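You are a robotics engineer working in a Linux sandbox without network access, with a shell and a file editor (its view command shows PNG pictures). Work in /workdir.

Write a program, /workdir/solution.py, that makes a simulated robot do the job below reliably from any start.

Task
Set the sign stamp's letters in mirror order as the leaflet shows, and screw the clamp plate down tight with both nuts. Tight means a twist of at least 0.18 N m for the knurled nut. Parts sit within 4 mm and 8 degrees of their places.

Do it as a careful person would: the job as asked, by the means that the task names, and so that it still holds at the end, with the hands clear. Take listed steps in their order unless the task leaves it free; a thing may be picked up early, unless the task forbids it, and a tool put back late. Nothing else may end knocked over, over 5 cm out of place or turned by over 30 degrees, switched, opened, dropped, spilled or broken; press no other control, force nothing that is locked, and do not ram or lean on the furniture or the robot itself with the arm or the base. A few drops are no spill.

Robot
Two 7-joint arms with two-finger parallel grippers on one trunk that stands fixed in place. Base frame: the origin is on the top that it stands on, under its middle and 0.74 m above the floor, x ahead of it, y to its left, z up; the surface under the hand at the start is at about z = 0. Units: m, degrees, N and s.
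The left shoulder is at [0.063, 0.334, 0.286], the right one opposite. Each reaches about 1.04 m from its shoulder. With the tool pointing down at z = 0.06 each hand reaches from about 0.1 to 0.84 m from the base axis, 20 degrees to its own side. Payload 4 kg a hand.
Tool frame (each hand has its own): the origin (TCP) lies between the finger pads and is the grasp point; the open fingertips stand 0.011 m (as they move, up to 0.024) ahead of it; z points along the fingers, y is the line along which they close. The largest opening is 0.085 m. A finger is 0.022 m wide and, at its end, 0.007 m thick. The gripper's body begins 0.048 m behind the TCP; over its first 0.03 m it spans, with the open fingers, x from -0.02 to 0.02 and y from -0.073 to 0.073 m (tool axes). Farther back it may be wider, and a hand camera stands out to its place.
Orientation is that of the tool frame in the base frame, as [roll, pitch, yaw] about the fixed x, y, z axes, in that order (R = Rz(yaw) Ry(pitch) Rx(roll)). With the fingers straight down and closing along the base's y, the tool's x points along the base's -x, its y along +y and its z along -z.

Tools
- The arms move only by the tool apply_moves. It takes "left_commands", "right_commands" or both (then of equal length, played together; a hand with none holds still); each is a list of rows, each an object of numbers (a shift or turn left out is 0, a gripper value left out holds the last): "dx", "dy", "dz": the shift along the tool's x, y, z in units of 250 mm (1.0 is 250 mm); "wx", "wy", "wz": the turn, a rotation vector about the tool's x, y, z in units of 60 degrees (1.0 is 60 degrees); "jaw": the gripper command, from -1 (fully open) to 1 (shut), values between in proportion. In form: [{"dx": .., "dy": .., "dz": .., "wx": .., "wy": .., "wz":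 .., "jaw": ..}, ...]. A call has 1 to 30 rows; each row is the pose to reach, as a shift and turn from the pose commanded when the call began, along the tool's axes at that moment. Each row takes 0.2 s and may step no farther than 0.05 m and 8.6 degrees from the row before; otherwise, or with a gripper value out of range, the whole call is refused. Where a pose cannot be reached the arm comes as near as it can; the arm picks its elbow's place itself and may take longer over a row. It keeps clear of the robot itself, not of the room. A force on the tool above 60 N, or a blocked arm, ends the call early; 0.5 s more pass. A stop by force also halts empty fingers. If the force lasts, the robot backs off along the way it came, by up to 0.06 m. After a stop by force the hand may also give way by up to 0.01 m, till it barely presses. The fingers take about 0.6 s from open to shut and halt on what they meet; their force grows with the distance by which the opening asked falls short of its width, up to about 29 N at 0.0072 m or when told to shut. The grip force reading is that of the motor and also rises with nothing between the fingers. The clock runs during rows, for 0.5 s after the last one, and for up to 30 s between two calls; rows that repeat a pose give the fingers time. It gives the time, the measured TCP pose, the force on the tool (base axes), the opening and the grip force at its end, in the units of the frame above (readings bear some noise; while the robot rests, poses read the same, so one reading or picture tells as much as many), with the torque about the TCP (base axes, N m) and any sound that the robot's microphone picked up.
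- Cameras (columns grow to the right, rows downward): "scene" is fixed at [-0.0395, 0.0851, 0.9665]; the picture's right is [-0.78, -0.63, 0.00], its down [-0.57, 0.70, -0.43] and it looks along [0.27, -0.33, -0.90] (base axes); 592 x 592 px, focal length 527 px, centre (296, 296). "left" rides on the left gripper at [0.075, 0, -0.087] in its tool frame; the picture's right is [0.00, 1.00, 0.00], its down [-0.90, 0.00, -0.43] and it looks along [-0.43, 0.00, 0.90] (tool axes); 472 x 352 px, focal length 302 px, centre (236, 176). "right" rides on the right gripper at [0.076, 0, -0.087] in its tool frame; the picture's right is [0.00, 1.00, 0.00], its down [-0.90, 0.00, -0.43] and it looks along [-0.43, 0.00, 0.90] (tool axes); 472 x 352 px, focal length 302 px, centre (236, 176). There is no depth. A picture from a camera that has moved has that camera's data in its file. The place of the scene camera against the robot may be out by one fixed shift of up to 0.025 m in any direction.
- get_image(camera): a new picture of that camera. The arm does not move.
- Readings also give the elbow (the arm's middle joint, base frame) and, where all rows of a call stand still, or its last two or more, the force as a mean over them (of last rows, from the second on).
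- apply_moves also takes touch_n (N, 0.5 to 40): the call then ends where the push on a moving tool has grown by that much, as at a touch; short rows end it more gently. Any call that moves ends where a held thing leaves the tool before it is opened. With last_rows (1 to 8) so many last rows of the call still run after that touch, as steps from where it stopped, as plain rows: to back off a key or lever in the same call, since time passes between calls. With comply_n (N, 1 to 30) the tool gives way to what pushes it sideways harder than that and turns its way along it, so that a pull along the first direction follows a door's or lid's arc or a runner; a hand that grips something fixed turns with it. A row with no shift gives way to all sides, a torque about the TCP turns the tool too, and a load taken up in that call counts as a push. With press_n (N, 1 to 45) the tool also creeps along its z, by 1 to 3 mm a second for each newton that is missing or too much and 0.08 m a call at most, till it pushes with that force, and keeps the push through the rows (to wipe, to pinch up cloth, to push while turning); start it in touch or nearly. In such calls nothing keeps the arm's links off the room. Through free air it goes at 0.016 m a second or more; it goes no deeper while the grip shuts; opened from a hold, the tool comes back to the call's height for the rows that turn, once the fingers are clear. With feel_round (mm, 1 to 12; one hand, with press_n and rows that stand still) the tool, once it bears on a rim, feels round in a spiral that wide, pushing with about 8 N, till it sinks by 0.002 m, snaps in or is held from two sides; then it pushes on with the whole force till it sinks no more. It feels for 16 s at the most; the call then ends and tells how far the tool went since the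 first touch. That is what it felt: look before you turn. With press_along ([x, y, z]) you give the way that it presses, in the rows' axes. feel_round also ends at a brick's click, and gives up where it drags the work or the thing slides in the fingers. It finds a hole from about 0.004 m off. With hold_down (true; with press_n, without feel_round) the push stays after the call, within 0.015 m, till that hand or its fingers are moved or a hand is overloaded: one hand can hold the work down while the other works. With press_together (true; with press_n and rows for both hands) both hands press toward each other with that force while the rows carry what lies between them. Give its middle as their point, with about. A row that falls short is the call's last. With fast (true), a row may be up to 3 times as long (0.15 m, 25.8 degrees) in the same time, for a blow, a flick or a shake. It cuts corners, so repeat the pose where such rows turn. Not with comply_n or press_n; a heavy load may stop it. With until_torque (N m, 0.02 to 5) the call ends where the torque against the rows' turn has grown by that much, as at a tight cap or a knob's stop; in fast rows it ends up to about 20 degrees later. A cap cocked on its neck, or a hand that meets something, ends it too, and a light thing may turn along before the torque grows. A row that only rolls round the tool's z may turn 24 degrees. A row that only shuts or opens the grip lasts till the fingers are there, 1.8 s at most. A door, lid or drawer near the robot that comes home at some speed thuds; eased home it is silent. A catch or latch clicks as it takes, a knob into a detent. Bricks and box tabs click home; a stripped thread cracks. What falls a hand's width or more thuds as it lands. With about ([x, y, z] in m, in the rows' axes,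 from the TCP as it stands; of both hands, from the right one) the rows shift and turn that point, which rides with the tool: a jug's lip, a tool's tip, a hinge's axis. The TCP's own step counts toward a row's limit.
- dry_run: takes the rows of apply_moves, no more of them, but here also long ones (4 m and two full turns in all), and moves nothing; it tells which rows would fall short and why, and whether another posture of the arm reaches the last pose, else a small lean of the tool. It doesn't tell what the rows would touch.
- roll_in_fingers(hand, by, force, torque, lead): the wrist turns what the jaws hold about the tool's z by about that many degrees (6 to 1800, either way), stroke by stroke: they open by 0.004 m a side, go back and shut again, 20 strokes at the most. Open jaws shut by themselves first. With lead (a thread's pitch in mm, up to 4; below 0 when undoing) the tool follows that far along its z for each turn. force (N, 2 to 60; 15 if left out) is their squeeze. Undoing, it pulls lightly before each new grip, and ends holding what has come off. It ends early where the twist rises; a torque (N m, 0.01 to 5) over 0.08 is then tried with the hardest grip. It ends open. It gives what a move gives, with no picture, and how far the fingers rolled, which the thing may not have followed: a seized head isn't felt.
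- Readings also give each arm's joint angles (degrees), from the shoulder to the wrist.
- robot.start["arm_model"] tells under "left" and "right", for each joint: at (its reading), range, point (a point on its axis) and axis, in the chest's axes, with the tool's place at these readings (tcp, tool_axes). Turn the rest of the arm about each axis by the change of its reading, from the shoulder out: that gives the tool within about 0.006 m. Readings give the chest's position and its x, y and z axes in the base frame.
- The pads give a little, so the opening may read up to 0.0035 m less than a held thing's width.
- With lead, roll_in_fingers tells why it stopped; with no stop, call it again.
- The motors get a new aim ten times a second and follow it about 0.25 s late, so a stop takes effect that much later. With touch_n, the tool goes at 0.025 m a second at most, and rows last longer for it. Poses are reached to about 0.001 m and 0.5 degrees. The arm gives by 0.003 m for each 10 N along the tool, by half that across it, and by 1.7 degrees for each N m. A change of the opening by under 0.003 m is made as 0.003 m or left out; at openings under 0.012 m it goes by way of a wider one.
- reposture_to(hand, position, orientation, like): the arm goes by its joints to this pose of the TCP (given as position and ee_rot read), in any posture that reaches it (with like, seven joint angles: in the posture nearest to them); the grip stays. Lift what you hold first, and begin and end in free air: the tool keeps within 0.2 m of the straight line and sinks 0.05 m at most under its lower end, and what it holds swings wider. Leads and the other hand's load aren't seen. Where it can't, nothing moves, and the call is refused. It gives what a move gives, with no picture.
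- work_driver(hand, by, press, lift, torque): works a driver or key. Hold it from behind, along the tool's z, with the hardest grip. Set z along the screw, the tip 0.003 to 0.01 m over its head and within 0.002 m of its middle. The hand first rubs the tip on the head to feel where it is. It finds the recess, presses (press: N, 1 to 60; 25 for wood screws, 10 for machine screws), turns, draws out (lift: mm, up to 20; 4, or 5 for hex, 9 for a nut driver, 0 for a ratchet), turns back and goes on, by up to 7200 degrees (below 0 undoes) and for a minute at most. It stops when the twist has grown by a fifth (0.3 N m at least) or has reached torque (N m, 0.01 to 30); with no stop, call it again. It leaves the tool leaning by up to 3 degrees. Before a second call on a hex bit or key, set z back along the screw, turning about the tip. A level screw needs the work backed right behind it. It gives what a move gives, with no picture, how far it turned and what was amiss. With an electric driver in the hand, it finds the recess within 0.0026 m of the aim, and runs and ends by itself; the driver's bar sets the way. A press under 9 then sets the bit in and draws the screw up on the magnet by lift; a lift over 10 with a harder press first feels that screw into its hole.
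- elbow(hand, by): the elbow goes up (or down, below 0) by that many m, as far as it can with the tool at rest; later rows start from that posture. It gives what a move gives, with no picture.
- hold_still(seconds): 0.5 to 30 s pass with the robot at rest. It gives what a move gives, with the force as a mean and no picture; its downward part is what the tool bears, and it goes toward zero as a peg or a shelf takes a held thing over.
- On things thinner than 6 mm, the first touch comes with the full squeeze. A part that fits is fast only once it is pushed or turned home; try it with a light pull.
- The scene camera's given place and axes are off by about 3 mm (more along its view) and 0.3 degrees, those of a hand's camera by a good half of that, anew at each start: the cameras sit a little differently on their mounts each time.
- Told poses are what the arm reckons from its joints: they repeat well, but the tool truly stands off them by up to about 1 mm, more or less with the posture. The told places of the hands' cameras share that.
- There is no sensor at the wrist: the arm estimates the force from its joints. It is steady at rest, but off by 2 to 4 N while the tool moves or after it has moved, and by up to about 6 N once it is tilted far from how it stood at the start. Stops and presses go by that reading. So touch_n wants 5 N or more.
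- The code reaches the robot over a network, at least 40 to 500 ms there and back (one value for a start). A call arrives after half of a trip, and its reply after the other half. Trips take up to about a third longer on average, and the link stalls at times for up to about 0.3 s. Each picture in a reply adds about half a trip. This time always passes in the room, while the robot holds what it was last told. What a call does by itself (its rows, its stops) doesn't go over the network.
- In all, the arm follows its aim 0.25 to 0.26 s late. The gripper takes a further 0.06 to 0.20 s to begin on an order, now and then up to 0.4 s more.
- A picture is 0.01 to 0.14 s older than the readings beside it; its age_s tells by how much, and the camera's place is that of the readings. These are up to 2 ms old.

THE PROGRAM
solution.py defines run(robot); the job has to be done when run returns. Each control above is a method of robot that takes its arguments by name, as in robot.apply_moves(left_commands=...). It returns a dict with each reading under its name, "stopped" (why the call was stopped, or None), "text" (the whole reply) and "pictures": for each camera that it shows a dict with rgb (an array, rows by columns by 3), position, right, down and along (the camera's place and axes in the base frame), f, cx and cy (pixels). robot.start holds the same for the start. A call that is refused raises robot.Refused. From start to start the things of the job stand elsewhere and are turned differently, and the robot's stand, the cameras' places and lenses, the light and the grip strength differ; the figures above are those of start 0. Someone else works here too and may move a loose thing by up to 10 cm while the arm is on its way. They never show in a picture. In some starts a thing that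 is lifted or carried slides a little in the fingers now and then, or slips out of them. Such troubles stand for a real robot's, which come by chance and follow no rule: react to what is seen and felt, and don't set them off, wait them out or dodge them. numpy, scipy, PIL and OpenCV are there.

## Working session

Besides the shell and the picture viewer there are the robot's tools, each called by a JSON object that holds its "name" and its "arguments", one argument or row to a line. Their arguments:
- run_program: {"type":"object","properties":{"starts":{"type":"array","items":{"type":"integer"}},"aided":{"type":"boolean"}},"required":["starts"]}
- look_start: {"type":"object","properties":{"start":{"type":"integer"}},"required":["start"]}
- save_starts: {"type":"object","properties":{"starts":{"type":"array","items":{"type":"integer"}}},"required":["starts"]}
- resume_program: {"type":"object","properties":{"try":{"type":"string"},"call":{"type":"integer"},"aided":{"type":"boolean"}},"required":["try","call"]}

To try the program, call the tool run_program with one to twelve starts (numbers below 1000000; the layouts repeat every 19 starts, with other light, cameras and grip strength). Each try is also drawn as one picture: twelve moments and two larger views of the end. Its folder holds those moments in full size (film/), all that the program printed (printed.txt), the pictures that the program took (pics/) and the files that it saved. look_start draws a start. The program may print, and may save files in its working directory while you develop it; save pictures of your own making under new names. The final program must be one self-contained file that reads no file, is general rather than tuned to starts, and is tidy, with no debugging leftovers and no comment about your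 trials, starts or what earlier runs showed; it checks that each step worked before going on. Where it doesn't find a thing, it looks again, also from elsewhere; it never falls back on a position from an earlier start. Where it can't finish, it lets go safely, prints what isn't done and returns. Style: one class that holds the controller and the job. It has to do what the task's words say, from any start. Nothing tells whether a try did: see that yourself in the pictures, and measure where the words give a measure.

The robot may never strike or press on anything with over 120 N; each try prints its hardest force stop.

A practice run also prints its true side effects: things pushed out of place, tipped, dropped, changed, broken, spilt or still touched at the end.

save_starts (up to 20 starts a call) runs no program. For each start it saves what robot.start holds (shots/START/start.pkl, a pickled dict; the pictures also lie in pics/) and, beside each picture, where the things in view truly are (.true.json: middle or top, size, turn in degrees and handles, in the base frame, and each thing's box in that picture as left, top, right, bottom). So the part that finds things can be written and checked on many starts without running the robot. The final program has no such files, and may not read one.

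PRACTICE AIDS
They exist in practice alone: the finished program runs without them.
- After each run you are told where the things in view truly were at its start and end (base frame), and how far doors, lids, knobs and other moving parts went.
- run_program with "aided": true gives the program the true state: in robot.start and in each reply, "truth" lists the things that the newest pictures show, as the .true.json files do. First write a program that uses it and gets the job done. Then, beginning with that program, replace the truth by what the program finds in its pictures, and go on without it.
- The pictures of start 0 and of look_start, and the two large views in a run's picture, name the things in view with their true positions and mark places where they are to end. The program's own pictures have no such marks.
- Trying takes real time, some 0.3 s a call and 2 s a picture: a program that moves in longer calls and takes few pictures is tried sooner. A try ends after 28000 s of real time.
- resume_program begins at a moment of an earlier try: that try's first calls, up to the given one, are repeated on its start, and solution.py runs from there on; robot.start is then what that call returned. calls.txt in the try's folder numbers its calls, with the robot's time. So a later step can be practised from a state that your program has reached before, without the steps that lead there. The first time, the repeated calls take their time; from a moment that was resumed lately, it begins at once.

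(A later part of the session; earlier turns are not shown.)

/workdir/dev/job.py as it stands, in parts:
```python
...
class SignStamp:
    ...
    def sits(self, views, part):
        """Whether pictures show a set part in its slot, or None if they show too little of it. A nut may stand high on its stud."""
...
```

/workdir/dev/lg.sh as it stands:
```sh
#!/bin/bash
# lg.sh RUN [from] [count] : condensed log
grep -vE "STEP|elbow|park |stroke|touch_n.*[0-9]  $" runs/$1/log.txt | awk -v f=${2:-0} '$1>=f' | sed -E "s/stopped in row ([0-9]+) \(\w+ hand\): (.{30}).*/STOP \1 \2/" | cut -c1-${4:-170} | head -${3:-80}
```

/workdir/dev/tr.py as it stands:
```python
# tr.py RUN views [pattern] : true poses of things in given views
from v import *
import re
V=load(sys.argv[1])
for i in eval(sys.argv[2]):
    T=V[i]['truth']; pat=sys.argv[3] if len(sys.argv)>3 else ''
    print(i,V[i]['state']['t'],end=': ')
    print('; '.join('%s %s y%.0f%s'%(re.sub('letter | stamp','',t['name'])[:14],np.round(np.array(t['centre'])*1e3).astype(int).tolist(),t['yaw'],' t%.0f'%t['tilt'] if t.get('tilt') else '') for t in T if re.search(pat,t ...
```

{"name": "run_program", "arguments": {
  "starts": [4,1,9,10,11,13,14,15],
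  "aided": true
}}

```text
start 4: the program ran to its end; ended at 1049 s after 612 calls; force stops 0; side effects: none; picture: runs/025_start4/film.png
truly, at the start (base frame, m): type bed middle [0.266, -0.021, 0.018], turned -85.0 degrees; letter s stamp middle [0.218, -0.255, 0.019], turned -34.0 degrees; letter p stamp middle [0.438, 0.196, 0.019], turned 113.0 degrees; letter r stamp middle [0.326, -0.188, 0.019], turned -70.0 degrees; letter i stamp middle [0.29, 0.243, 0.019], turned 49.0 degrees; letter n stamp middle [0.17, -0.164, 0.019], turned -24.0 degrees; letter g stamp middle [0.479, -0.283, 0.019], turned -57.0 degrees; letter a stamp middle [0.324, 0.165, 0.019], turned 116.0 degrees; letter r stamp middle [0.413, -0.262, 0.019], turned -177.0 degrees; daisy stamp middle [0.226, -0.412, 0.019], turned 72.0 degrees; clamp plate middle [0.415, -0.032, 0.017], turned -76.0 degrees; knurled nut middle [0.415, 0.146, 0.005], turned 49.0 degrees; knurled nut middle [0.308, -0.417, 0.005], turned -20.0 degrees; plate rest middle [0.415, -0.032, 0.007], turned -76.0 degrees; leaflet middle [0.605, -0.031, 0.133], turned -89.0 degrees; printed fair sign middle [0.596, -0.34, 0.001], turned -96.0 degrees
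truly, at the end (base frame, m): type bed middle [0.267, -0.021, 0.018], turned -86.0 degrees; letter s stamp middle [0.291, -0.068, 0.029], turned -86.0 degrees; letter p stamp middle [0.29, -0.048, 0.029], turned -86.0 degrees; letter r stamp middle [0.288, -0.028, 0.029], turned -86.0 degrees; letter i stamp middle [0.245, -0.012, 0.029], turned 94.0 degrees; letter n stamp middle [0.285, 0.011, 0.029], turned 94.0 degrees; letter g stamp middle [0.284, 0.031, 0.029], turned -86.0 degrees; daisy stamp middle [0.242, 0.027, 0.029], turned 94.0 degrees; letter f stamp middle [0.248, -0.051, 0.029], turned -86.0 degrees; letter a stamp middle [0.246, -0.032, 0.029], turned -86.0 degrees; letter i stamp middle [0.287, -0.008, 0.029], turned 94.0 degrees; letter r stamp middle [0.243, 0.008, 0.029], turned -86.0 degrees; daisy stamp middle [0.25, -0.072, 0.029], turned -86.0 degrees; clamp plate middle [0.267, -0.021, 0.022], turned -86.0 degrees; knurled nut middle [0.259, 0.079, 0.03], turned 42.0 degrees; knurled nut middle [0.274, -0.121, 0.03], turned 42.0 degrees
Done: the letters are set, the plate is on and both nuts are tight.
end t 1049.3 cpu 27

start 1: the program ran to its end; ended at 1158 s after 640 calls; force stops 0; side effects: none; picture: runs/025_start1/film.png
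truly, at the start (base frame, m): type bed middle [0.301, 0.153, 0.018], turned -88.0 degrees; letter s stamp middle [0.144, 0.01, 0.019], turned 55.0 degrees; letter p stamp middle [0.225, 0.414, 0.019], turned -96.0 degrees; letter r stamp middle [0.498, -0.137, 0.019], turned -48.0 degrees; letter i stamp middle [0.459, 0.349, 0.019], turned -88.0 degrees; letter n stamp middle [0.36, -0.121, 0.019], turned -171.0 degrees; letter g stamp middle [0.196, 0.046, 0.019], turned -34.0 degrees; daisy stamp middle [0.323, 0.385, 0.019], turned -161.0 degrees; letter f stamp middle [0.496, 0.45, 0.019], turned 66.0 degrees; letter a stamp middle [0.206, 0.244, 0.019], turned 127.0 degrees; letter i stamp middle [0.123, 0.419, 0.019], turned 134.0 degrees; letter r stamp middle [0.352, -0.237, 0.019], turned -123.0 degrees; daisy stamp middle [0.268, -0.088, 0.019], turned -32.0 degrees; clamp plate middle [0.449, 0.117, 0.017], turned -85.0 degrees; knurled nut middle [0.279, 0.313, 0.005], turned -111.0 degrees; knurled nut middle [0.189, 0.138, 0.005], turned -32.0 degrees
truly, at the end (base frame, m): type bed middle [0.298, 0.151, 0.018], turned -87.0 degrees; letter s stamp middle [0.322, 0.104, 0.029], turned -87.0 degrees; letter p stamp middle [0.32, 0.123, 0.029], turned -87.0 degrees; letter r stamp middle [0.276, 0.18, 0.029], turned -87.0 degrees; letter i stamp middle [0.319, 0.163, 0.029], turned 93.0 degrees; letter n stamp middle [0.318, 0.182, 0.029], turned -86.0 degrees; letter g stamp middle [0.317, 0.202, 0.029], turned -87.0 degrees; daisy stamp middle [0.28, 0.101, 0.029], turned -87.0 degrees; letter f stamp middle [0.279, 0.121, 0.029], turned -87.0 degrees; letter a stamp middle [0.278, 0.14, 0.029], turned -87.0 degrees; letter i stamp middle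 [0.276, 0.16, 0.029], turned -87.0 degrees; letter r stamp middle [0.319, 0.143, 0.029], turned -87.0 degrees; daisy stamp middle [0.274, 0.2, 0.029], turned 94.0 degrees; clamp plate middle [0.298, 0.151, 0.022], turned -87.0 degrees; knurled nut middle [0.304, 0.051, 0.03], turned -67.0 degrees; knurled nut middle [0.293, 0.251, 0.03], turned 24.0 degrees
Done: the letters are set, the plate is on and both nuts are tight.
end t 1158.2 cpu 35

start 9: the program ran to its end; ended at 1182 s after 744 calls; force stops 0; side effects: none; picture: runs/025_start9/film.png
truly, at the start (base frame, m): type bed middle [0.173, 0.143, 0.018], turned -157.0 degrees; letter s stamp middle [0.277, -0.234, 0.019], turned -11.0 degrees; letter p stamp middle [0.356, 0.353, 0.019], turned 124.0 degrees; letter r stamp middle [0.326, -0.285, 0.019], turned 54.0 degrees; letter i stamp middle [0.339, 0.29, 0.019], turned 175.0 degrees; letter n stamp middle [0.258, -0.163, 0.019], turned -121.0 degrees; letter g stamp middle [0.203, -0.053, 0.019], turned 122.0 degrees; daisy stamp middle [0.203, 0.274, 0.019], turned -142.0 degrees; letter f stamp middle [0.23, 0.354, 0.019], turned 104.0 degrees; letter a stamp middle [0.399, 0.471, 0.019], turned -158.0 degrees; letter i stamp middle [0.44, 0.335, 0.019], turned -66.0 degrees; letter r stamp middle [0.052, -0.087, 0.019], turned -142.0 degrees; daisy stamp middle [0.301, -0.012, 0.019], turned -72.0 degrees; clamp plate middle [0.389, 0.062, 0.017], turned -89.0 degrees; knurled nut middle [0.354, 0.241, 0.005], turned -33.0 degrees; knurled nut middle [0.31, -0.095, 0.005], turned 70.0 degrees
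truly, at the end (base frame, m): type bed middle [0.169, 0.143, 0.018], turned -158.0 degrees; letter s stamp middle [0.132, 0.106, 0.029], turned -158.0 degrees; letter p stamp middle [0.151, 0.114, 0.029], turned -158.0 degrees; letter r stamp middle [0.169, 0.121, 0.029], turned -158.0 degrees; letter i stamp middle [0.187, 0.128, 0.029], turned -158.0 degrees; letter n stamp middle [0.205, 0.136, 0.029], turned 22.0 degrees; letter g stamp middle [0.224, 0.143, 0.029], turned -158.0 degrees; letter a stamp middle [0.153, 0.16, 0.029], turned -158.0 degrees; letter i stamp middle [0.172, 0.167, 0.029], turned 22.0 degrees; letter r stamp middle [0.19, 0.175, 0.029], turned -158.0 degrees; daisy stamp middle [0.208, 0.182, 0.029], turned 22.0 degrees; clamp plate middle [0.169, 0.144, 0.022], turned -158.0 degrees; knurled nut middle [0.076, 0.106, 0.03], turned 91.0 degrees; knurled nut middle [0.262, 0.181, 0.03], turned 132.0 degrees; yarn peg middle [0.286, 0.652, 0.056], turned 0.0 degrees; yarn peg middle [0.286, 0.697, 0.056], turned 0.0 degrees
Done: the letters are set, the plate is on and both nuts are tight.
end t 1181.6 cpu 52

start 10: the program ran to its end; ended at 1266 s after 626 calls; force stops 0; side effects: none; picture: runs/025_start10/film.png
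truly, at the start (base frame, m): type bed middle [0.28, -0.113, 0.018], turned -88.0 degrees; letter s stamp middle [0.193, -0.292, 0.019], turned 68.0 degrees; letter p stamp middle [0.264, 0.124, 0.019], turned -168.0 degrees; letter r stamp middle [0.393, -0.225, 0.019], turned -170.0 degrees; letter i stamp middle [0.417, 0.101, 0.019], turned -179.0 degrees; letter n stamp middle [0.174, -0.233, 0.019], turned -63.0 degrees; letter g stamp middle [0.392, -0.393, 0.019], turned 77.0 degrees; daisy stamp middle [0.409, 0.221, 0.019], turned 142.0 degrees; letter f stamp middle [0.259, 0.053, 0.019], turned -153.0 degrees; letter a stamp middle [0.284, 0.245, 0.019], turned -59.0 degrees; letter i stamp middle [0.194, -0.1, 0.019], turned -97.0 degrees; letter r stamp middle [0.282, -0.407, 0.019], turned -131.0 degrees; daisy stamp middle [0.313, -0.318, 0.019], turned -12.0 degrees; clamp plate middle [0.401, -0.069, 0.017], turned -97.0 degrees; knurled nut middle [0.175, 0.174, 0.005], turned -127.0 degrees; knurled nut middle [0.162, -0.155, 0.005], turned -57.0 degrees
truly, at the end (base frame, m): type bed middle [0.283, -0.111, 0.018], turned -88.0 degrees; letter s stamp middle [0.306, -0.158, 0.029], turned -88.0 degrees; letter p stamp middle [0.305, -0.138, 0.029], turned -88.0 degrees; letter r stamp middle [0.304, -0.119, 0.029], turned -88.0 degrees; letter i stamp middle [0.261, -0.101, 0.029], turned -88.0 degrees; letter n stamp middle [0.303, -0.08, 0.029], turned 92.0 degrees; letter g stamp middle [0.302, -0.06, 0.029], turned -88.0 degrees; daisy stamp middle [0.26, -0.062, 0.029], turned 92.0 degrees; letter f stamp middle [0.263, -0.14, 0.029], turned -88.0 degrees; letter a stamp middle [0.262, -0.12, 0.029], turned -88.0 degrees; letter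 i stamp middle [0.303, -0.099, 0.029], turned 92.0 degrees; letter r stamp middle [0.261, -0.081, 0.029], turned -88.0 degrees; daisy stamp middle [0.264, -0.16, 0.029], turned 92.0 degrees; clamp plate middle [0.283, -0.111, 0.022], turned -88.0 degrees; knurled nut middle [0.279, -0.011, 0.03], turned -120.0 degrees; knurled nut middle [0.287, -0.211, 0.03], turned -110.0 degrees
Done: the letters are set, the plate is on and both nuts are tight.
end t 1266.0 cpu 38

start 11: the program ran to its end; ended at 1413 s after 1155 calls; force stops 0; side effects: none; picture: runs/025_start11/film.png
truly, at the start (base frame, m): type bed middle [0.314, 0.126, 0.018], turned 90.0 degrees; letter s stamp middle [0.157, -0.146, 0.019], turned 131.0 degrees; letter p stamp middle [0.381, 0.374, 0.019], turned 54.0 degrees; letter r stamp middle [0.416, -0.332, 0.019], turned -97.0 degrees; letter i stamp middle [0.425, 0.217, 0.019], turned -68.0 degrees; letter n stamp middle [0.403, -0.194, 0.019], turned -101.0 degrees; letter g stamp middle [0.274, -0.067, 0.019], turned 153.0 degrees; daisy stamp middle [0.339, 0.304, 0.019], turned 115.0 degrees; letter f stamp middle [0.504, 0.325, 0.019], turned -25.0 degrees; letter a stamp middle [0.401, 0.306, 0.019], turned 52.0 degrees; letter i stamp middle [0.235, 0.425, 0.019], turned 97.0 degrees; letter r stamp middle [0.156, -0.256, 0.019], turned 174.0 degrees; daisy stamp middle [0.362, -0.12, 0.019], turned 154.0 degrees; clamp plate middle [0.435, 0.063, 0.017], turned -87.0 degrees; knurled nut middle [0.225, 0.067, 0.005], turned 178.0 degrees; knurled nut middle [0.1, -0.072, 0.005], turned -79.0 degrees
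truly, at the end (base frame, m): type bed middle [0.314, 0.127, 0.018], turned 90.0 degrees; letter s stamp middle [0.336, 0.077, 0.03], turned -91.0 degrees; letter p stamp middle [0.336, 0.096, 0.03], turned -91.0 degrees; letter r stamp middle [0.336, 0.116, 0.03], turned -90.0 degrees; letter i stamp middle [0.336, 0.136, 0.03], turned -90.0 degrees; letter n stamp middle [0.336, 0.155, 0.03], turned -90.0 degrees; letter g stamp middle [0.335, 0.175, 0.03], turned -90.0 degrees; daisy stamp middle [0.293, 0.175, 0.03], turned 90.0 degrees; letter f stamp middle [0.294, 0.096, 0.03], turned -90.0 degrees; letter a stamp middle [0.294, 0.116, 0.03], turned -90.0 degrees; letter i stamp middle [0.294, 0.135, 0.03], turned 90.0 degrees; letter r stamp middle [0.293, 0.155, 0.03], turned -90.0 degrees; daisy stamp middle [0.294, 0.076, 0.03], turned -90.0 degrees; clamp plate middle [0.393, 0.067, 0.02], turned -92.0 degrees; knurled nut middle [0.225, 0.067, 0.005], turned 178.0 degrees; knurled nut middle [0.1, -0.072, 0.005], turned -79.0 degrees
Not done, since too much went wrong: the clamp plate is not in place; the left nut is not in place; the right nut is not in place.
end t 1412.9 cpu 192

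start 13: the program ran to its end; ended at 1323 s after 666 calls; force stops 0; side effects: none; picture: runs/025_start13/film.png
truly, at the start (base frame, m): type bed middle [0.292, 0.037, 0.018], turned -83.0 degrees; letter s stamp middle [0.235, -0.384, 0.019], turned 138.0 degrees; letter p stamp middle [0.244, 0.434, 0.019], turned 121.0 degrees; letter r stamp middle [0.298, -0.233, 0.019], turned -55.0 degrees; letter i stamp middle [0.085, 0.021, 0.019], turned 123.0 degrees; letter n stamp middle [0.202, 0.057, 0.019], turned -167.0 degrees; letter g stamp middle [0.432, -0.184, 0.019], turned 162.0 degrees; daisy stamp middle [0.332, 0.245, 0.019], turned -7.0 degrees; letter f stamp middle [0.317, 0.32, 0.019], turned 91.0 degrees; letter a stamp middle [0.257, 0.291, 0.019], turned -32.0 degrees; letter i stamp middle [0.174, 0.261, 0.019], turned 142.0 degrees; letter r stamp middle [0.158, -0.112, 0.019], turned 21.0 degrees; daisy stamp middle [0.379, -0.219, 0.019], turned -169.0 degrees; clamp plate middle [0.445, 0.055, 0.017], turned -82.0 degrees; knurled nut middle [0.149, 0.056, 0.005], turned 18.0 degrees; knurled nut middle [0.332, -0.177, 0.005], turned 83.0 degrees
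truly, at the end (base frame, m): type bed middle [0.294, 0.037, 0.018], turned -84.0 degrees; letter s stamp middle [0.321, -0.011, 0.029], turned -84.0 degrees; letter p stamp middle [0.319, 0.009, 0.029], turned -84.0 degrees; letter r stamp middle [0.316, 0.028, 0.029], turned -84.0 degrees; letter i stamp middle [0.272, 0.043, 0.029], turned -84.0 degrees; letter n stamp middle [0.312, 0.067, 0.029], turned 96.0 degrees; letter g stamp middle [0.31, 0.086, 0.029], turned -84.0 degrees; daisy stamp middle [0.279, -0.016, 0.029], turned 96.0 degrees; letter f stamp middle [0.277, 0.004, 0.029], turned -84.0 degrees; letter a stamp middle [0.275, 0.023, 0.029], turned -84.0 degrees; letter i stamp middle [0.314, 0.048, 0.029], turned 96.0 degrees; letter r stamp middle [0.27, 0.062, 0.029], turned -84.0 degrees; daisy stamp middle [0.268, 0.082, 0.029], turned -84.0 degrees; clamp plate middle [0.294, 0.036, 0.022], turned -84.0 degrees; knurled nut middle [0.283, 0.136, 0.03], turned 94.0 degrees; knurled nut middle [0.305, -0.062, 0.03], turned 136.0 degrees
Done: the letters are set, the plate is on and both nuts are tight.
end t 1323.0 cpu 37

start 14: the program ran to its end; ended at 1038 s after 665 calls; force stops 0; side effects: none; picture: runs/025_start14/film.png
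truly, at the start (base frame, m): type bed middle [0.285, 0.061, 0.018], turned -95.0 degrees; letter s stamp middle [0.438, -0.162, 0.019], turned 76.0 degrees; letter p stamp middle [0.171, 0.188, 0.019], turned 163.0 degrees; letter r stamp middle [0.365, -0.276, 0.019], turned 85.0 degrees; letter i stamp middle [0.125, 0.203, 0.019], turned -55.0 degrees; letter n stamp middle [0.096, -0.223, 0.019], turned 169.0 degrees; letter g stamp middle [0.191, -0.004, 0.019], turned 106.0 degrees; daisy stamp middle [0.353, 0.29, 0.019], turned -29.0 degrees; letter f stamp middle [0.435, 0.388, 0.019], turned 42.0 degrees; letter a stamp middle [0.199, 0.269, 0.019], turned -94.0 degrees; letter i stamp middle [0.145, 0.121, 0.019], turned 80.0 degrees; letter r stamp middle [0.343, -0.111, 0.019], turned 45.0 degrees; daisy stamp middle [0.169, -0.319, 0.019], turned -79.0 degrees; clamp plate middle [0.407, 0.071, 0.017], turned -90.0 degrees; knurled nut middle [0.289, 0.256, 0.005], turned -85.0 degrees; knurled nut middle [0.349, -0.181, 0.005], turned 171.0 degrees
truly, at the end (base frame, m): type bed middle [0.287, 0.057, 0.018], turned -95.0 degrees; letter s stamp middle [0.304, 0.006, 0.029], turned -95.0 degrees; letter p stamp middle [0.306, 0.026, 0.029], turned -95.0 degrees; letter r stamp middle [0.269, 0.088, 0.029], turned -95.0 degrees; letter i stamp middle [0.267, 0.068, 0.029], turned -95.0 degrees; letter n stamp middle [0.31, 0.084, 0.029], turned 85.0 degrees; letter g stamp middle [0.312, 0.104, 0.029], turned -95.0 degrees; daisy stamp middle [0.27, 0.107, 0.029], turned 85.0 degrees; letter f stamp middle [0.264, 0.029, 0.029], turned -95.0 degrees; letter a stamp middle [0.265, 0.049, 0.029], turned -95.0 degrees; letter i stamp middle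 [0.309, 0.065, 0.029], turned 85.0 degrees; letter r stamp middle [0.307, 0.045, 0.029], turned -95.0 degrees; daisy stamp middle [0.262, 0.009, 0.029], turned 85.0 degrees; clamp plate middle [0.287, 0.056, 0.022], turned -95.0 degrees; knurled nut middle [0.278, -0.043, 0.03], turned -59.0 degrees; knurled nut middle [0.296, 0.156, 0.03], turned -106.0 degrees
Done: the letters are set, the plate is on and both nuts are tight.
end t 1037.7 cpu 34

start 15: the program did not end by itself; ended at 1827 s after 1199 calls; force stops 0; side effects: none; picture: runs/025_start15/film.png
truly, at the start (base frame, m): type bed middle [0.306, -0.027, 0.018], turned -90.0 degrees; letter s stamp middle [0.424, -0.177, 0.019], turned 171.0 degrees; letter p stamp middle [0.336, 0.351, 0.019], turned -53.0 degrees; letter r stamp middle [0.349, -0.259, 0.019], turned 112.0 degrees; letter i stamp middle [0.281, 0.433, 0.019], turned 142.0 degrees; letter n stamp middle [0.288, -0.293, 0.019], turned 103.0 degrees; letter g stamp middle [0.436, -0.247, 0.019], turned -23.0 degrees; daisy stamp middle [0.203, 0.261, 0.019], turned -42.0 degrees; letter f stamp middle [0.171, 0.022, 0.019], turned -160.0 degrees; letter a stamp middle [0.098, 0.102, 0.019], turned -174.0 degrees; letter i stamp middle [0.12, -0.059, 0.019], turned -94.0 degrees; letter r stamp middle [0.433, -0.406, 0.019], turned -116.0 degrees; daisy stamp middle [0.209, -0.279, 0.019], turned 81.0 degrees; clamp plate middle [0.432, 0.002, 0.017], turned -90.0 degrees; knurled nut middle [0.414, 0.159, 0.005], turned 139.0 degrees; knurled nut middle [0.186, -0.232, 0.005], turned 3.0 degrees
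truly, at the end (base frame, m): type bed middle [0.358, -0.253, 0.018], turned -174.0 degrees; letter s stamp middle [0.31, -0.279, 0.03], turned -174.0 degrees; letter p stamp middle [0.329, -0.277, 0.03], turned -174.0 degrees; letter r stamp middle [0.385, -0.229, 0.03], turned -174.0 degrees; letter i stamp middle [0.365, -0.231, 0.03], turned 6.0 degrees; letter n stamp middle [0.389, -0.271, 0.03], turned -174.0 degrees; letter g stamp middle [0.409, -0.269, 0.03], turned -174.0 degrees; daisy stamp middle [0.306, -0.237, 0.03], turned -174.0 degrees; letter f stamp middle [0.325, -0.235, 0.03], turned -174.0 degrees; letter a stamp middle [0.345, -0.233, 0.03], turned -174.0 degrees; letter i stamp middle [0.368, -0.273, 0.03], turned 6.0 degrees; letter r stamp middle [0.349, -0.275, 0.03], turned -174.0 degrees; daisy stamp middle [0.404, -0.227, 0.03], turned -174.0 degrees; clamp plate middle [0.358, -0.253, 0.022], turned -174.0 degrees; knurled nut middle [0.458, -0.243, 0.035], turned 73.0 degrees; knurled nut middle [0.139, -0.301, 0.005], turned -13.0 degrees
```

```bash
cd /workdir; cat > dev/ev.sh <<'E'
#!/bin/bash
# ev.sh RUN... : notable events
for r in "$@"; do echo "== $r"; grep -E "forget|FAIL|nudge|unset|STRAY|SOUND|left the tool|blocked|feel_in|put_aside|close_row|survey|Error|sits.* (0\.[0-5]|0\.6[0-4])[0-9]* [0-9]+ " runs/$r/log.txt | grep -v "observe" | sed -E "s/stopped in row ([0-9]+) \(\w+ hand\): (.{30}).*/STOP \1 \2/; s/ +/ /g; s/\{\} err.*STOP/STOP/" | cut -c1-${W:-110} | head -${N:-25}; done
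E
chmod +x dev/ev.sh; N=22 dev/ev.sh 025_start4 025_start1 025_start9 025_start10 025_start13 025_start14
```

```text
== 025_start4
 2 5.0 survey
274 430.6 put_aside right the daisy stamp of the lower row
== 025_start1
 2 4.4 survey
 60 96.3 forget stamp:G:gone
152 243.2 put_aside right the P stamp of the upper row
250 394.5 put_aside left the I stamp of the lower row
276 448.3 feel_in left 2
317 533.0 feel_in left 2
390 694.9 feel_in right 3
== 025_start9
 2 4.0 survey
141 214.6 put_aside left the P stamp of the upper row
182 272.2 put_aside right the S stamp of the upper row
236 345.1 put_aside right the R stamp of the lower row
273 393.5 put_aside left the I stamp of the lower row
312 450.4 put_aside left the A stamp of the lower row
== 025_start10
 2 4.8 survey
 61 112.2 forget stamp:G:gone
 74 136.3 feel_in right 2
186 343.3 feel_in left 2
202 385.4 put_aside right the R stamp of the lower row
297 538.9 feel_in right 2
367 752.8 feel_in right 3
373 775.6 sits nut None 1 1 0.6154 65 1 [-0.3, -0.4, 5.1, -0.4, -0.0, 0.0]
== 025_start13
 2 4.6 survey
150 260.0 put_aside left the P stamp of the upper row
172 296.1 feel_in left 2
190 347.9 put_aside right the S stamp of the upper row
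272 504.8 put_aside left the I stamp of the lower row
294 541.1 feel_in left 2
== 025_start14
 2 3.8 survey
 95 138.8 put_aside left the N stamp of the upper row
117 166.2 feel_in left 2
307 454.5 put_aside left the daisy stamp of the lower row
486 761.3 FLY FAIL right P(0.2894 0.2553 0.0965 y-150.0 l0.0)
500 783.1 play right 4 STOP 4 the held thing left the tool; 
500 783.1 forget nut:None:held
500 783.1 FAILED take
```

```bash
cd /workdir && for r in 025_start4 025_start1 025_start9 025_start10 025_start13 025_start14 025_start15; do echo "== $r"; awk '/ seat_plate/{p=1} p&&/STOP|stopped|grip|bed view|FAILED|sits plate/{print} /sits plate|FAILED seat_plate|seat_nut/{p=0}' runs/$r/log.txt | sed -E "s/stopped in row ([0-9]+) \(\w+ hand\): (.{12}).*/STOP \1 \2/; s/ +/ /g" | cut -c1-150 | head -14; done
```

```text
== 025_start4
321 506.4 grip view59 True [1.0, -0.2, 0.3, 0.0, -0.3, 0.1] sup [0.9186 270]
321 506.4 bed view59 True [0.1, -0.2, 0.1] sup [0.7932 176]
333 566.8 play right 5 {'touch_n': 6.0} err [-0.7, 0.7, -2.0, 0.1, -0.1, 0.0] F [0.4, -0.4, 1.7] w 0.0819 STOP 5 the force on
337 570.8 bed view60 True [-0.2, 0.3, -0.0] sup [0.9038 386]
337 570.8 sits plate None 1 1 0.9343 196 1 [1.4, 0.3, 0.0, -0.2, 0.7, -0.0]
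== 025_start1
359 605.0 grip view64 True [0.6, 0.8, 0.1, 0.1, 0.1, -0.1] sup [0.9172 269]
359 605.0 bed view64 True [0.1, -0.7, 0.1] sup [0.6905 191]
375 670.4 bed view65 True [-0.5, 0.3, 0.0] sup [0.9147 389]
375 670.4 sits plate None 1 1 0.9535 196 1 [-2.0, -0.0, -0.6, 0.1, -0.6, 0.1]
== 025_start9
395 568.0 grip view71 True [1.2, -0.0, -0.1, -0.1, 0.0, -0.1] sup [0.8825 284]
395 568.0 bed view71 True [0.3, -0.4, 0.0] sup [0.9511 169]
411 630.3 bed view72 True [-0.8, -0.3, 0.1] sup [0.8151 387]
411 630.3 sits plate None 1 1 0.9284 198 1 [1.3, -0.3, -0.1, 0.0, 0.5, -0.1]
== 025_start10
320 587.1 grip view60 True [0.0, 0.5, 0.3, -0.0, 0.2, 0.0] sup [0.8898 269]
320 587.1 bed view60 True [0.1, -0.1, 0.1] sup [0.7593 179]
332 649.9 play right 5 {'touch_n': 6.0} err [-0.8, -0.5, -4.5, 0.1, 0.2, 0.1] F [0.1, -1.7, -2.4] w 0.0819 STOP 5 the force on
338 664.7 grip view61 True [0.3, 0.5, -0.1, 0.1, 0.2, -0.0] sup [0.8998 269]
338 664.7 bed view61 True [-0.7, 0.2, -0.2] sup [0.7586 169]
350 727.5 play right 5 {'touch_n': 6.0} err [-0.8, 0.5, -1.0, -0.1, -0.1, -0.0] F [1.2, -0.7, -2.6] w 0.0819 STOP 5 the force on
354 731.9 bed view62 True [0.1, -0.2, 0.1] sup [0.8732 387]
354 731.9 sits plate None 1 1 0.8555 198 1 [1.0, 0.1, -0.6, -0.1, 0.9, 0.0]
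== 025_start13
382 704.2 grip view67 True [0.2, 1.0, 0.4, 0.0, -0.2, 0.2] sup [0.9534 270]
382 704.2 bed view67 True [-0.1, -0.6, 0.1] sup [0.6654 191]
393 764.7 play left 24 {'touch_n': 9.0} err [-0.1, -0.2, -7.0, 0.0, 0.1, -0.1] F [-0.5, -0.4, -0.3] w 0.0822 STOP 24 the force on
399 779.5 grip view68 True [-0.5, 0.0, 0.4, -0.1, -0.0, -0.1] sup [0.9393 269]
399 779.5 bed view68 True [-0.5, 0.8, 0.0] sup [0.7622 184]
411 842.1 play left 5 {'touch_n': 6.0} err [-0.6, 0.7, -1.9, -0.1, 0.0, -0.0] F [-0.5, 1.5, 1.8] w 0.0822 STOP 5 the force on
415 846.4 bed view69 True [0.7, -0.3, -0.0] sup [0.8324 390]
415 846.4 sits plate None 1 1 0.9293 198 1 [-1.4, -0.0, -0.0, 0.1, -0.8, -0.0]
== 025_start14
352 508.7 grip view63 True [0.3, -0.5, -0.8, -0.1, 0.1, 0.1] sup [0.9366 265]
352 508.7 bed view63 True [-0.4, -0.8, 0.1] sup [0.6327 184]
364 567.8 play left 5 {'touch_n': 6.0} err [-0.2, -0.4, -1.0, -0.2, 0.1, -0.1] F [1.6, -0.9, 2.9] w 0.0821 STOP 5 the force on
368 571.6 bed view64 True [1.3, 0.6, -0.1] sup [0.8573 390]
368 571.6 sits plate None 1 1 0.8685 198 1 [-1.3, 0.1, -0.3, -0.2, -0.4, 0.1]
== 025_start15
316 498.1 grip view57 True [0.1, 0.3, -0.5, 0.1, 0.1, 0.0] sup [0.9265 270]
316 498.1 bed view57 True [0.0, -0.4, 0.0] sup [0.6965 170]
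332 561.4 bed view58 True [0.3, -0.3, 0.1] sup [0.8765 386]
332 561.4 sits plate None 1 1 0.9584 196 1 [-0.1, -0.2, -0.2, 0.2, 0.7, -0.1]
```

```bash
cd /workdir && tail -5 runs/025_start15/printed.txt | cut -c1-400; tail -3 runs/025_start15/calls.txt; ls runs/025_start15; bash dev/lg.sh 025_start15 333 60 170; grep -E "stroke" runs/025_start15/log.txt | head -40 | cut -c1-100
```

```text
1197 1825.1 s apply_moves
1198 1826.4 s elbow
1199 1826.5 s get_image
calls.txt
film
film.png
log.txt
pics
printed.txt
solution.py
335  563.7 observe right view59 nn
335  563.7 take way(right nut:None:loose P(0.4145 0.1585 0.0265 y90.0 l0.0))
340  571.7 seat_nut right the left nut
343  573.4  grip view60 True [0.3, 0.1, 0.3, -0.0, 0.0, -0.0] sup [0.8406 69]
343  573.4  bed view60 False [0.0, 0.0, 0.0] sup [0.5257 183]
343  573.4 FAILED seat_nut
343  573.4 put_aside right the left nut
346  576.6  observe right view61 n
346  576.6  grip view61 True [-0.4, -0.3, 0.1, -0.1, -0.0, 0.0] sup [0.8406 69]
348  580.5  play right 10 {'touch_n': 6.0} err [-0.3, 0.3, -3.9, -0.1, -0.2, -0.0] F [-0.9, 0.2, 2.8] w 0.026 STOP 10 the force on the tool changed 
352  584.3  observe right view62 nn
352  584.3 inspect
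356  587.4  bed view63 True [-1.8, -0.2, -0.0] sup [0.7964 297]
359  592.4  bed view64 True [-0.0, 0.4, -0.1] sup [0.8259 373]
359  592.4  sits plate None 2 0 0.9575 281 1 [0.0, -0.1, 0.3, 0.2, 0.1, 0.0]
362  595.4 observe right view65 nn
362  595.4 take way(right nut:None:loose P(0.2317 -0.0186 0.0265 y30.0 l0.0))
367  603.2 seat_nut right the left nut
370  606.6  grip view66 True [-0.1, 0.1, 0.2, -0.0, 0.0, 0.0] sup [0.9122 69]
370  606.6  bed view66 False [0.0, 0.0, 0.0] sup [0.5482 185]
370  606.6 FAILED seat_nut
370  606.6 put_aside right the left nut
373  608.9  observe right view67 n
373  608.9  grip view67 True [0.0, -0.1, 0.3, -0.7, 0.9, 0.0] sup [0.9 70]
375  613.2  play right 10 {'touch_n': 6.0} err [0.8, -0.2, -3.3, 0.1, 0.1, 0.1] F [-1.4, 0.6, 2.9] w 0.026 STOP 10 the force on the tool changed 
379  616.6  observe right view68 nn
379  616.6 inspect
383  620.3  bed view69 True [-0.1, -0.5, 0.0] sup [0.7971 306]
386  625.2  bed view70 True [0.3, 0.3, -0.0] sup [0.8587 327]
386  625.2  sits plate None 2 0 0.9816 279 1 [-0.0, -0.1, 0.2, 0.2, 0.0, 0.0]
389  627.6 observe right view71 nn
389  627.6 take way(right nut:None:loose P(0.3054 0.1321 0.0265 y60.0 l0.0))
394  635.2 seat_nut right the left nut
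397  637.8  grip view72 True [-0.1, -0.3, 0.4, -0.0, -0.0, 0.0] sup [0.8939 66]
397  637.8  bed view72 False [0.0, 0.0, 0.0] sup [0.5401 186]
397  637.8 FAILED seat_nut
397  637.8 put_aside right the left nut
400  640.1  observe right view73 n
400  640.1  grip view73 True [-0.2, 0.2, 0.7, -0.1, -0.0, -0.0] sup [0.8657 67]
402  644.3  play right 10 {'touch_n': 6.0} err [-0.0, 0.1, -3.7, -0.1, -0.1, 0.0] F [-2.8, -0.6, 2.7] w 0.0241 STOP 10 the force on the tool changed 
406  647.9  observe right view74 nn
406  647.9 inspect
410  651.5  bed view75 True [-0.2, -0.4, 0.1] sup [0.8208 283]
413  656.6  bed view76 True [0.2, 0.5, -0.1] sup [0.8474 327]
413  656.6  sits plate None 2 0 0.9764 279 1 [-0.0, -0.1, 0.2, 0.2, 0.0, -0.0]
416  660.2 observe right view77 nn
416  660.2 take way(right nut:None:loose P(0.3064 0.1309 0.0265 y60.0 l0.0))
421  668.3 seat_nut right the left nut
424  670.8  grip view78 True [-0.0, 0.1, 0.4, -0.0, 0.0, -0.0] sup [0.8806 67]
424  670.8  bed view78 True [5.9, 0.9, 0.2] sup [0.6871 181]
426  674.8  play right 5 {'touch_n': 6.0} err [0.0, -0.0, -8.1, -0.1, 0.2, -0.1] F [-2.2, 0.5, 2.1] w 0.0255 STOP 5 the force on the tool changed 
426  674.8  feel_in right 3
427  690.8   play right 2 {'press_n': 8.0, 'feel_round': 3} err [-15.6, -4.2, 6.4, -0.6, 0.2, -0.3] F [-0.2, 3.3, 9.6] w 0.0241  {'the right tool went since the first tou
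427  690.8  nut at [-0.0111, -0.0114, 0.0056]
431  693.5  grip view79 True [0.1, 0.8, -0.3, 26.0, -13.8, 0.2] sup [0.3125 68]
431  693.5  bed view79 True [-1.0, -0.5, -0.2] sup [0.6014 188]
434  696.8  grip view80 True [0.1, -0.4, -0.2, 0.1, -0.0, 0.0] sup [0.8215 64]
434  696.8  bed view80 True [-3.7, 0.3, -0.0] sup [0.7643 284]
436  700.8  nut at [-0.0003, -0.0008, 0.0057]
437  703.8  play right 7 {'press_n': 5.0} err [-0.9, -3.9, -12.8, 1.1, 0.3, -40.0] F [-2.5, 0.6, -0.3] w 0 STOP 6 the held thing left the tool; 
```

```bash
cd /workdir && n=$(grep -n "sits stamp" runs/025_start11/log.txt | tail -1 | cut -d: -f1); tail -n +$n runs/025_start11/log.txt | grep -vE "STEP|elbow" | head -40 | cut -c1-170; N=12 dev/ev.sh 025_start11
```

```text
1149 1402.4  sits stamp N 2 2 0.8501 213 0.9863 [2.6, 0.7, -1.0, 0.3, 0.6, 0.5]
1149 1402.4 nudge plate:None:loose
1153 1408.8  observe left view286 nnp
1153 1408.8  forget plate:None:loose
1153 1408.8 withdraw
1153 1408.8  park left
== 025_start11
 2 4.2 survey
 80 109.1 forget stamp:N:held
 82 111.6 FAILED take
211 290.6 put_aside left the R stamp of the lower row
247 335.6 put_aside left the I stamp of the lower row
290 401.1 feel_in left 2
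305 439.0 put_aside left the F stamp of the lower row
382 585.9 play left 3 STOP 3 the held thing left the tool; 
382 585.9 FLY FAIL left P(0.3846 0.0837 0.1064 y-89.4 l0.0)
382 585.9 forget plate:None:held
382 585.9 FAILED seat_plate
393 597.4 nudge plate:None:loose
```

```bash
cd /workdir && bash dev/lg.sh 025_start11 370 28 150 | grep -v "sits stamp"; python dev/tr.py 025_start11 "[66,67,68,69,70]" "plate|bed"; grep -v "sits" runs/025_start15/log.txt > runs/tmp/log.txt; bash dev/lg.sh tmp 437 75 140 | grep -vE "^[0-9]+ +[0-9.]+ +(inspect|look_round)"; ls runs/025_start15/pics | head -3; ls runs/025_start15/pics | wc -l
```

```text
377  572.6  play left 24 {'touch_n': 9.0} err [-0.4, -0.1, -6.9, -0.3, 0.1, 0.1] F [-0.5, 0.5, 3.1] w 0.0821 STOP 18 the force on the tool changed 
382  585.9  play left 3 {} err [-0.1, -0.2, -0.2, -0.2, 0.0, -0.5] F [1.7, 1.0, 2.2] w 0.0443 STOP 3 the held thing left the tool; 
382  585.9  FLY FAIL left P(0.3846 0.0837 0.1064 y-89.4 l0.0)
382  585.9  forget plate:None:held
382  585.9 FAILED seat_plate
382  585.9 look_round
386  589.9  observe left view67 nnp
386  589.9 inspect
390  592.8  bed view68 True [-0.1, 0.8, 0.1] sup [0.7849 138]
393  597.4  bed view69 True [-0.1, -0.1, -0.1] sup [0.7172 183]
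393  597.4 nudge plate:None:loose
397  603.8  observe left view70 nnp
397  603.8  forget plate:None:loose
397  603.8 look_round
400  605.0  observe left view71 nnp
400  605.0 inspect
66 517.0: type bed [314, 127, 18] y90; clamp plate [386, 82, 97] y-89
67 589.9: type bed [314, 127, 18] y90; clamp plate [393, 67, 20] y-92 t4
68 592.8: type bed [314, 127, 18] y90; clamp plate [393, 67, 20] y-92 t4
69 597.4: type bed [314, 127, 18] y90; clamp plate [393, 67, 20] y-92 t4
70 603.8: type bed [314, 127, 18] y90; clamp plate [393, 67, 20] y-92 t4
437  703.8  play right 7 {'press_n': 5.0} err [-0.9, -3.9, -12.8, 1.1, 0.3, -40.0] F [-2.5, 0.6, -0.3] w 0 STOP 6 the held thing left the to
437  703.8  forget nut:None:held
437  703.8 FAILED seat_nut
441  708.4  observe right view81 n STRAY nut [0.308, 0.075, 0.029, 0.0] n1 s0.90 f0.83
445  711.4  bed view82 True [0.0, -0.2, -0.3] sup [0.9212 403]
448  715.4  bed view83 True [-0.4, 0.6, 0.0] sup [0.8714 375]
451  718.2 observe right view84 n STRAY nut [0.31, 0.074, 0.037, 5.0] n2 s0.87 f0.86
451  718.2 take way(right nut:None:stray P(0.3084 0.0700 0.0568 y61.1 l0.7))
456  726.7 put_aside right
459  728.9  observe right view85 n
459  728.9  grip view85 True [0.7, -1.2, -1.3, 0.0, 0.0, -0.0] sup [0.7473 66]
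461  731.2  play right 12 {'touch_n': 6.0} err [-2.6, -1.3, -34.5, -0.1, 0.2, 0.1] F [-1.3, 0.4, -4.3] w 0.0241 STOP 2 the force on the tool
464  734.6  forget nut:None:loose
467  737.4  observe right view86 IRdn STRAY nut [0.224, -0.008, 0.007, 4.0] n1 s0.71 f0.67
471  740.2  bed view87 True [90.2, -61.4, 9.6] sup [0.877 273]
474  745.2  bed view88 True [0.2, 0.2, 0.0] sup [0.7669 335]
474  745.2 nudge nut:None:stray
478  753.2  observe right view89 IRdn STRAY nut [0.224, -0.008, 0.007, 4.0] n1 s0.71 f0.67 STRAY nut [0.231, -0.016, 0.036, 6.0] n2 s0.93 f0
481  757.5  observe right view90 IRdn STRAY nut [0.224, -0.008, 0.007, 4.0] n1 s0.71 f0.67 STRAY nut [0.231, -0.016, 0.035, 5.0] n3 s0.89 f0
485  763.0  observe right view91 IRdn STRAY nut [0.224, -0.008, 0.007, 4.0] n1 s0.71 f0.67 STRAY nut [0.231, -0.016, 0.035, 5.0] n3 s0.89 f0
485  763.0  forget nut:None:stray
488  765.8  bed view92 True [0.4, -0.4, -0.0] sup [0.9278 387]
491  769.7  bed view93 True [-1.3, 0.1, 0.0] sup [0.8425 333]
494  774.1 observe right view94 IRdn STRAY nut [0.231, -0.016, 0.036, 5.0] n3 s0.85 f0.87
494  774.1 take way(right nut:None:stray P(0.2306 -0.0206 0.0577 y60.0 l4.6))
499  783.0 put_aside right
502  785.2  observe right view95 IRn
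502  785.2  grip view95 True [-0.4, -0.6, -3.1, 2.6, 0.0, -0.0] sup [0.581 72]
504  788.0  play right 10 {'touch_n': 6.0} err [-1.0, 0.3, -33.3, 0.2, 0.0, 0.2] F [-2.3, 3.5, -3.6] w 0.0241 STOP 2 the force on the tool c
507  791.4  forget nut:None:loose
511  796.3  observe right view96 n
514  800.5  observe right view97 n STRAY nut [0.301, -0.052, 0.007, 3.0] n1 s0.74 f0.68
517  804.9  bed view98 True [29.0, 30.4, -23.9] sup [0.8491 359]
520  809.9  bed view99 True [-0.5, 0.3, 0.0] sup [0.7961 389]
520  809.9 nudge nut:None:stray
524  817.0  observe right view100 n STRAY nut [0.301, -0.052, 0.007, 3.0] n1 s0.74 f0.68 STRAY nut [0.307, -0.042, 0.036, 5.0] n2 s0.88 f0.8
527  821.4  observe right view101 n STRAY nut [0.301, -0.052, 0.007, 3.0] n1 s0.74 f0.68 STRAY nut [0.307, -0.043, 0.035, 5.0] n3 s0.85 f0.8
531  827.7  observe right view102 n STRAY nut [0.301, -0.052, 0.007, 3.0] n1 s0.74 f0.68 STRAY nut [0.307, -0.043, 0.036, 3.0] n3 s0.86 f0.8
531  827.7  forget nut:None:stray
534  830.5  bed view103 True [0.8, -0.2, -0.2] sup [0.8428 357]
537  835.5  bed view104 True [-0.6, 0.0, 0.1] sup [0.9272 416]
540  838.5 observe right view105 n STRAY nut [0.307, -0.043, 0.036, 5.0] n3 s0.89 f0.87
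540  838.5 take way(right nut:None:stray P(0.3043 -0.0450 0.0567 y27.2 l2.1))
545  847.4 put_aside right
548  849.7  observe right view106 n
548  849.7  grip view106 True [0.4, -0.0, -1.2, 0.0, 0.0, 0.0] sup [0.7598 59]
550  852.1  play right 12 {'touch_n': 6.0} err [2.1, -0.5, -34.3, -0.1, 0.4, 0.6] F [-2.5, 0.9, -3.9] w 0.0241 STOP 2 the force on the tool 
553  855.6  forget nut:None:loose
556  857.8  observe right view107 AIRdn
559  862.0  observe right view108 IRddn
563  867.1  observe right view109 IRddn STRAY nut [0.241, -0.046, 0.006, 3.0] n1 s0.72 f0.69
566  869.5  bed view110 True [16.3, -45.4, 16.7] sup [0.8722 379]
569  874.5  bed view111 True [0.1, 0.3, -0.0] sup [0.7977 407]
569  874.5 nudge nut:None:stray
573  882.4  observe right view112 IRddn STRAY nut [0.241, -0.046, 0.006, 3.0] n1 s0.72 f0.69 STRAY nut [0.233, -0.043, 0.03, 3.0] n2 s0.88 f
576  886.8  observe right view113 IRddn STRAY nut [0.241, -0.046, 0.006, 3.0] n1 s0.72 f0.69 STRAY nut [0.23, -0.043, 0.036, 5.0] n3 s0.85 f
579  891.4  observe right view114 IRddn STRAY nut [0.241, -0.046, 0.006, 3.0] n1 s0.72 f0.69 STRAY nut [0.231, -0.043, 0.036, 4.0] n3 s0.85 
579  891.4  forget nut:None:stray
582  894.5  bed view115 True [0.6, -0.1, -0.1] sup [0.9249 370]
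585  898.5  bed view116 True [-0.9, 0.0, 0.0] sup [0.7842 327]
588  902.6 observe right view117 IRddn STRAY nut [0.231, -0.043, 0.036, 5.0] n3 s0.81 f0.86
000_left.json
000_left.png
000_right.json
524
```

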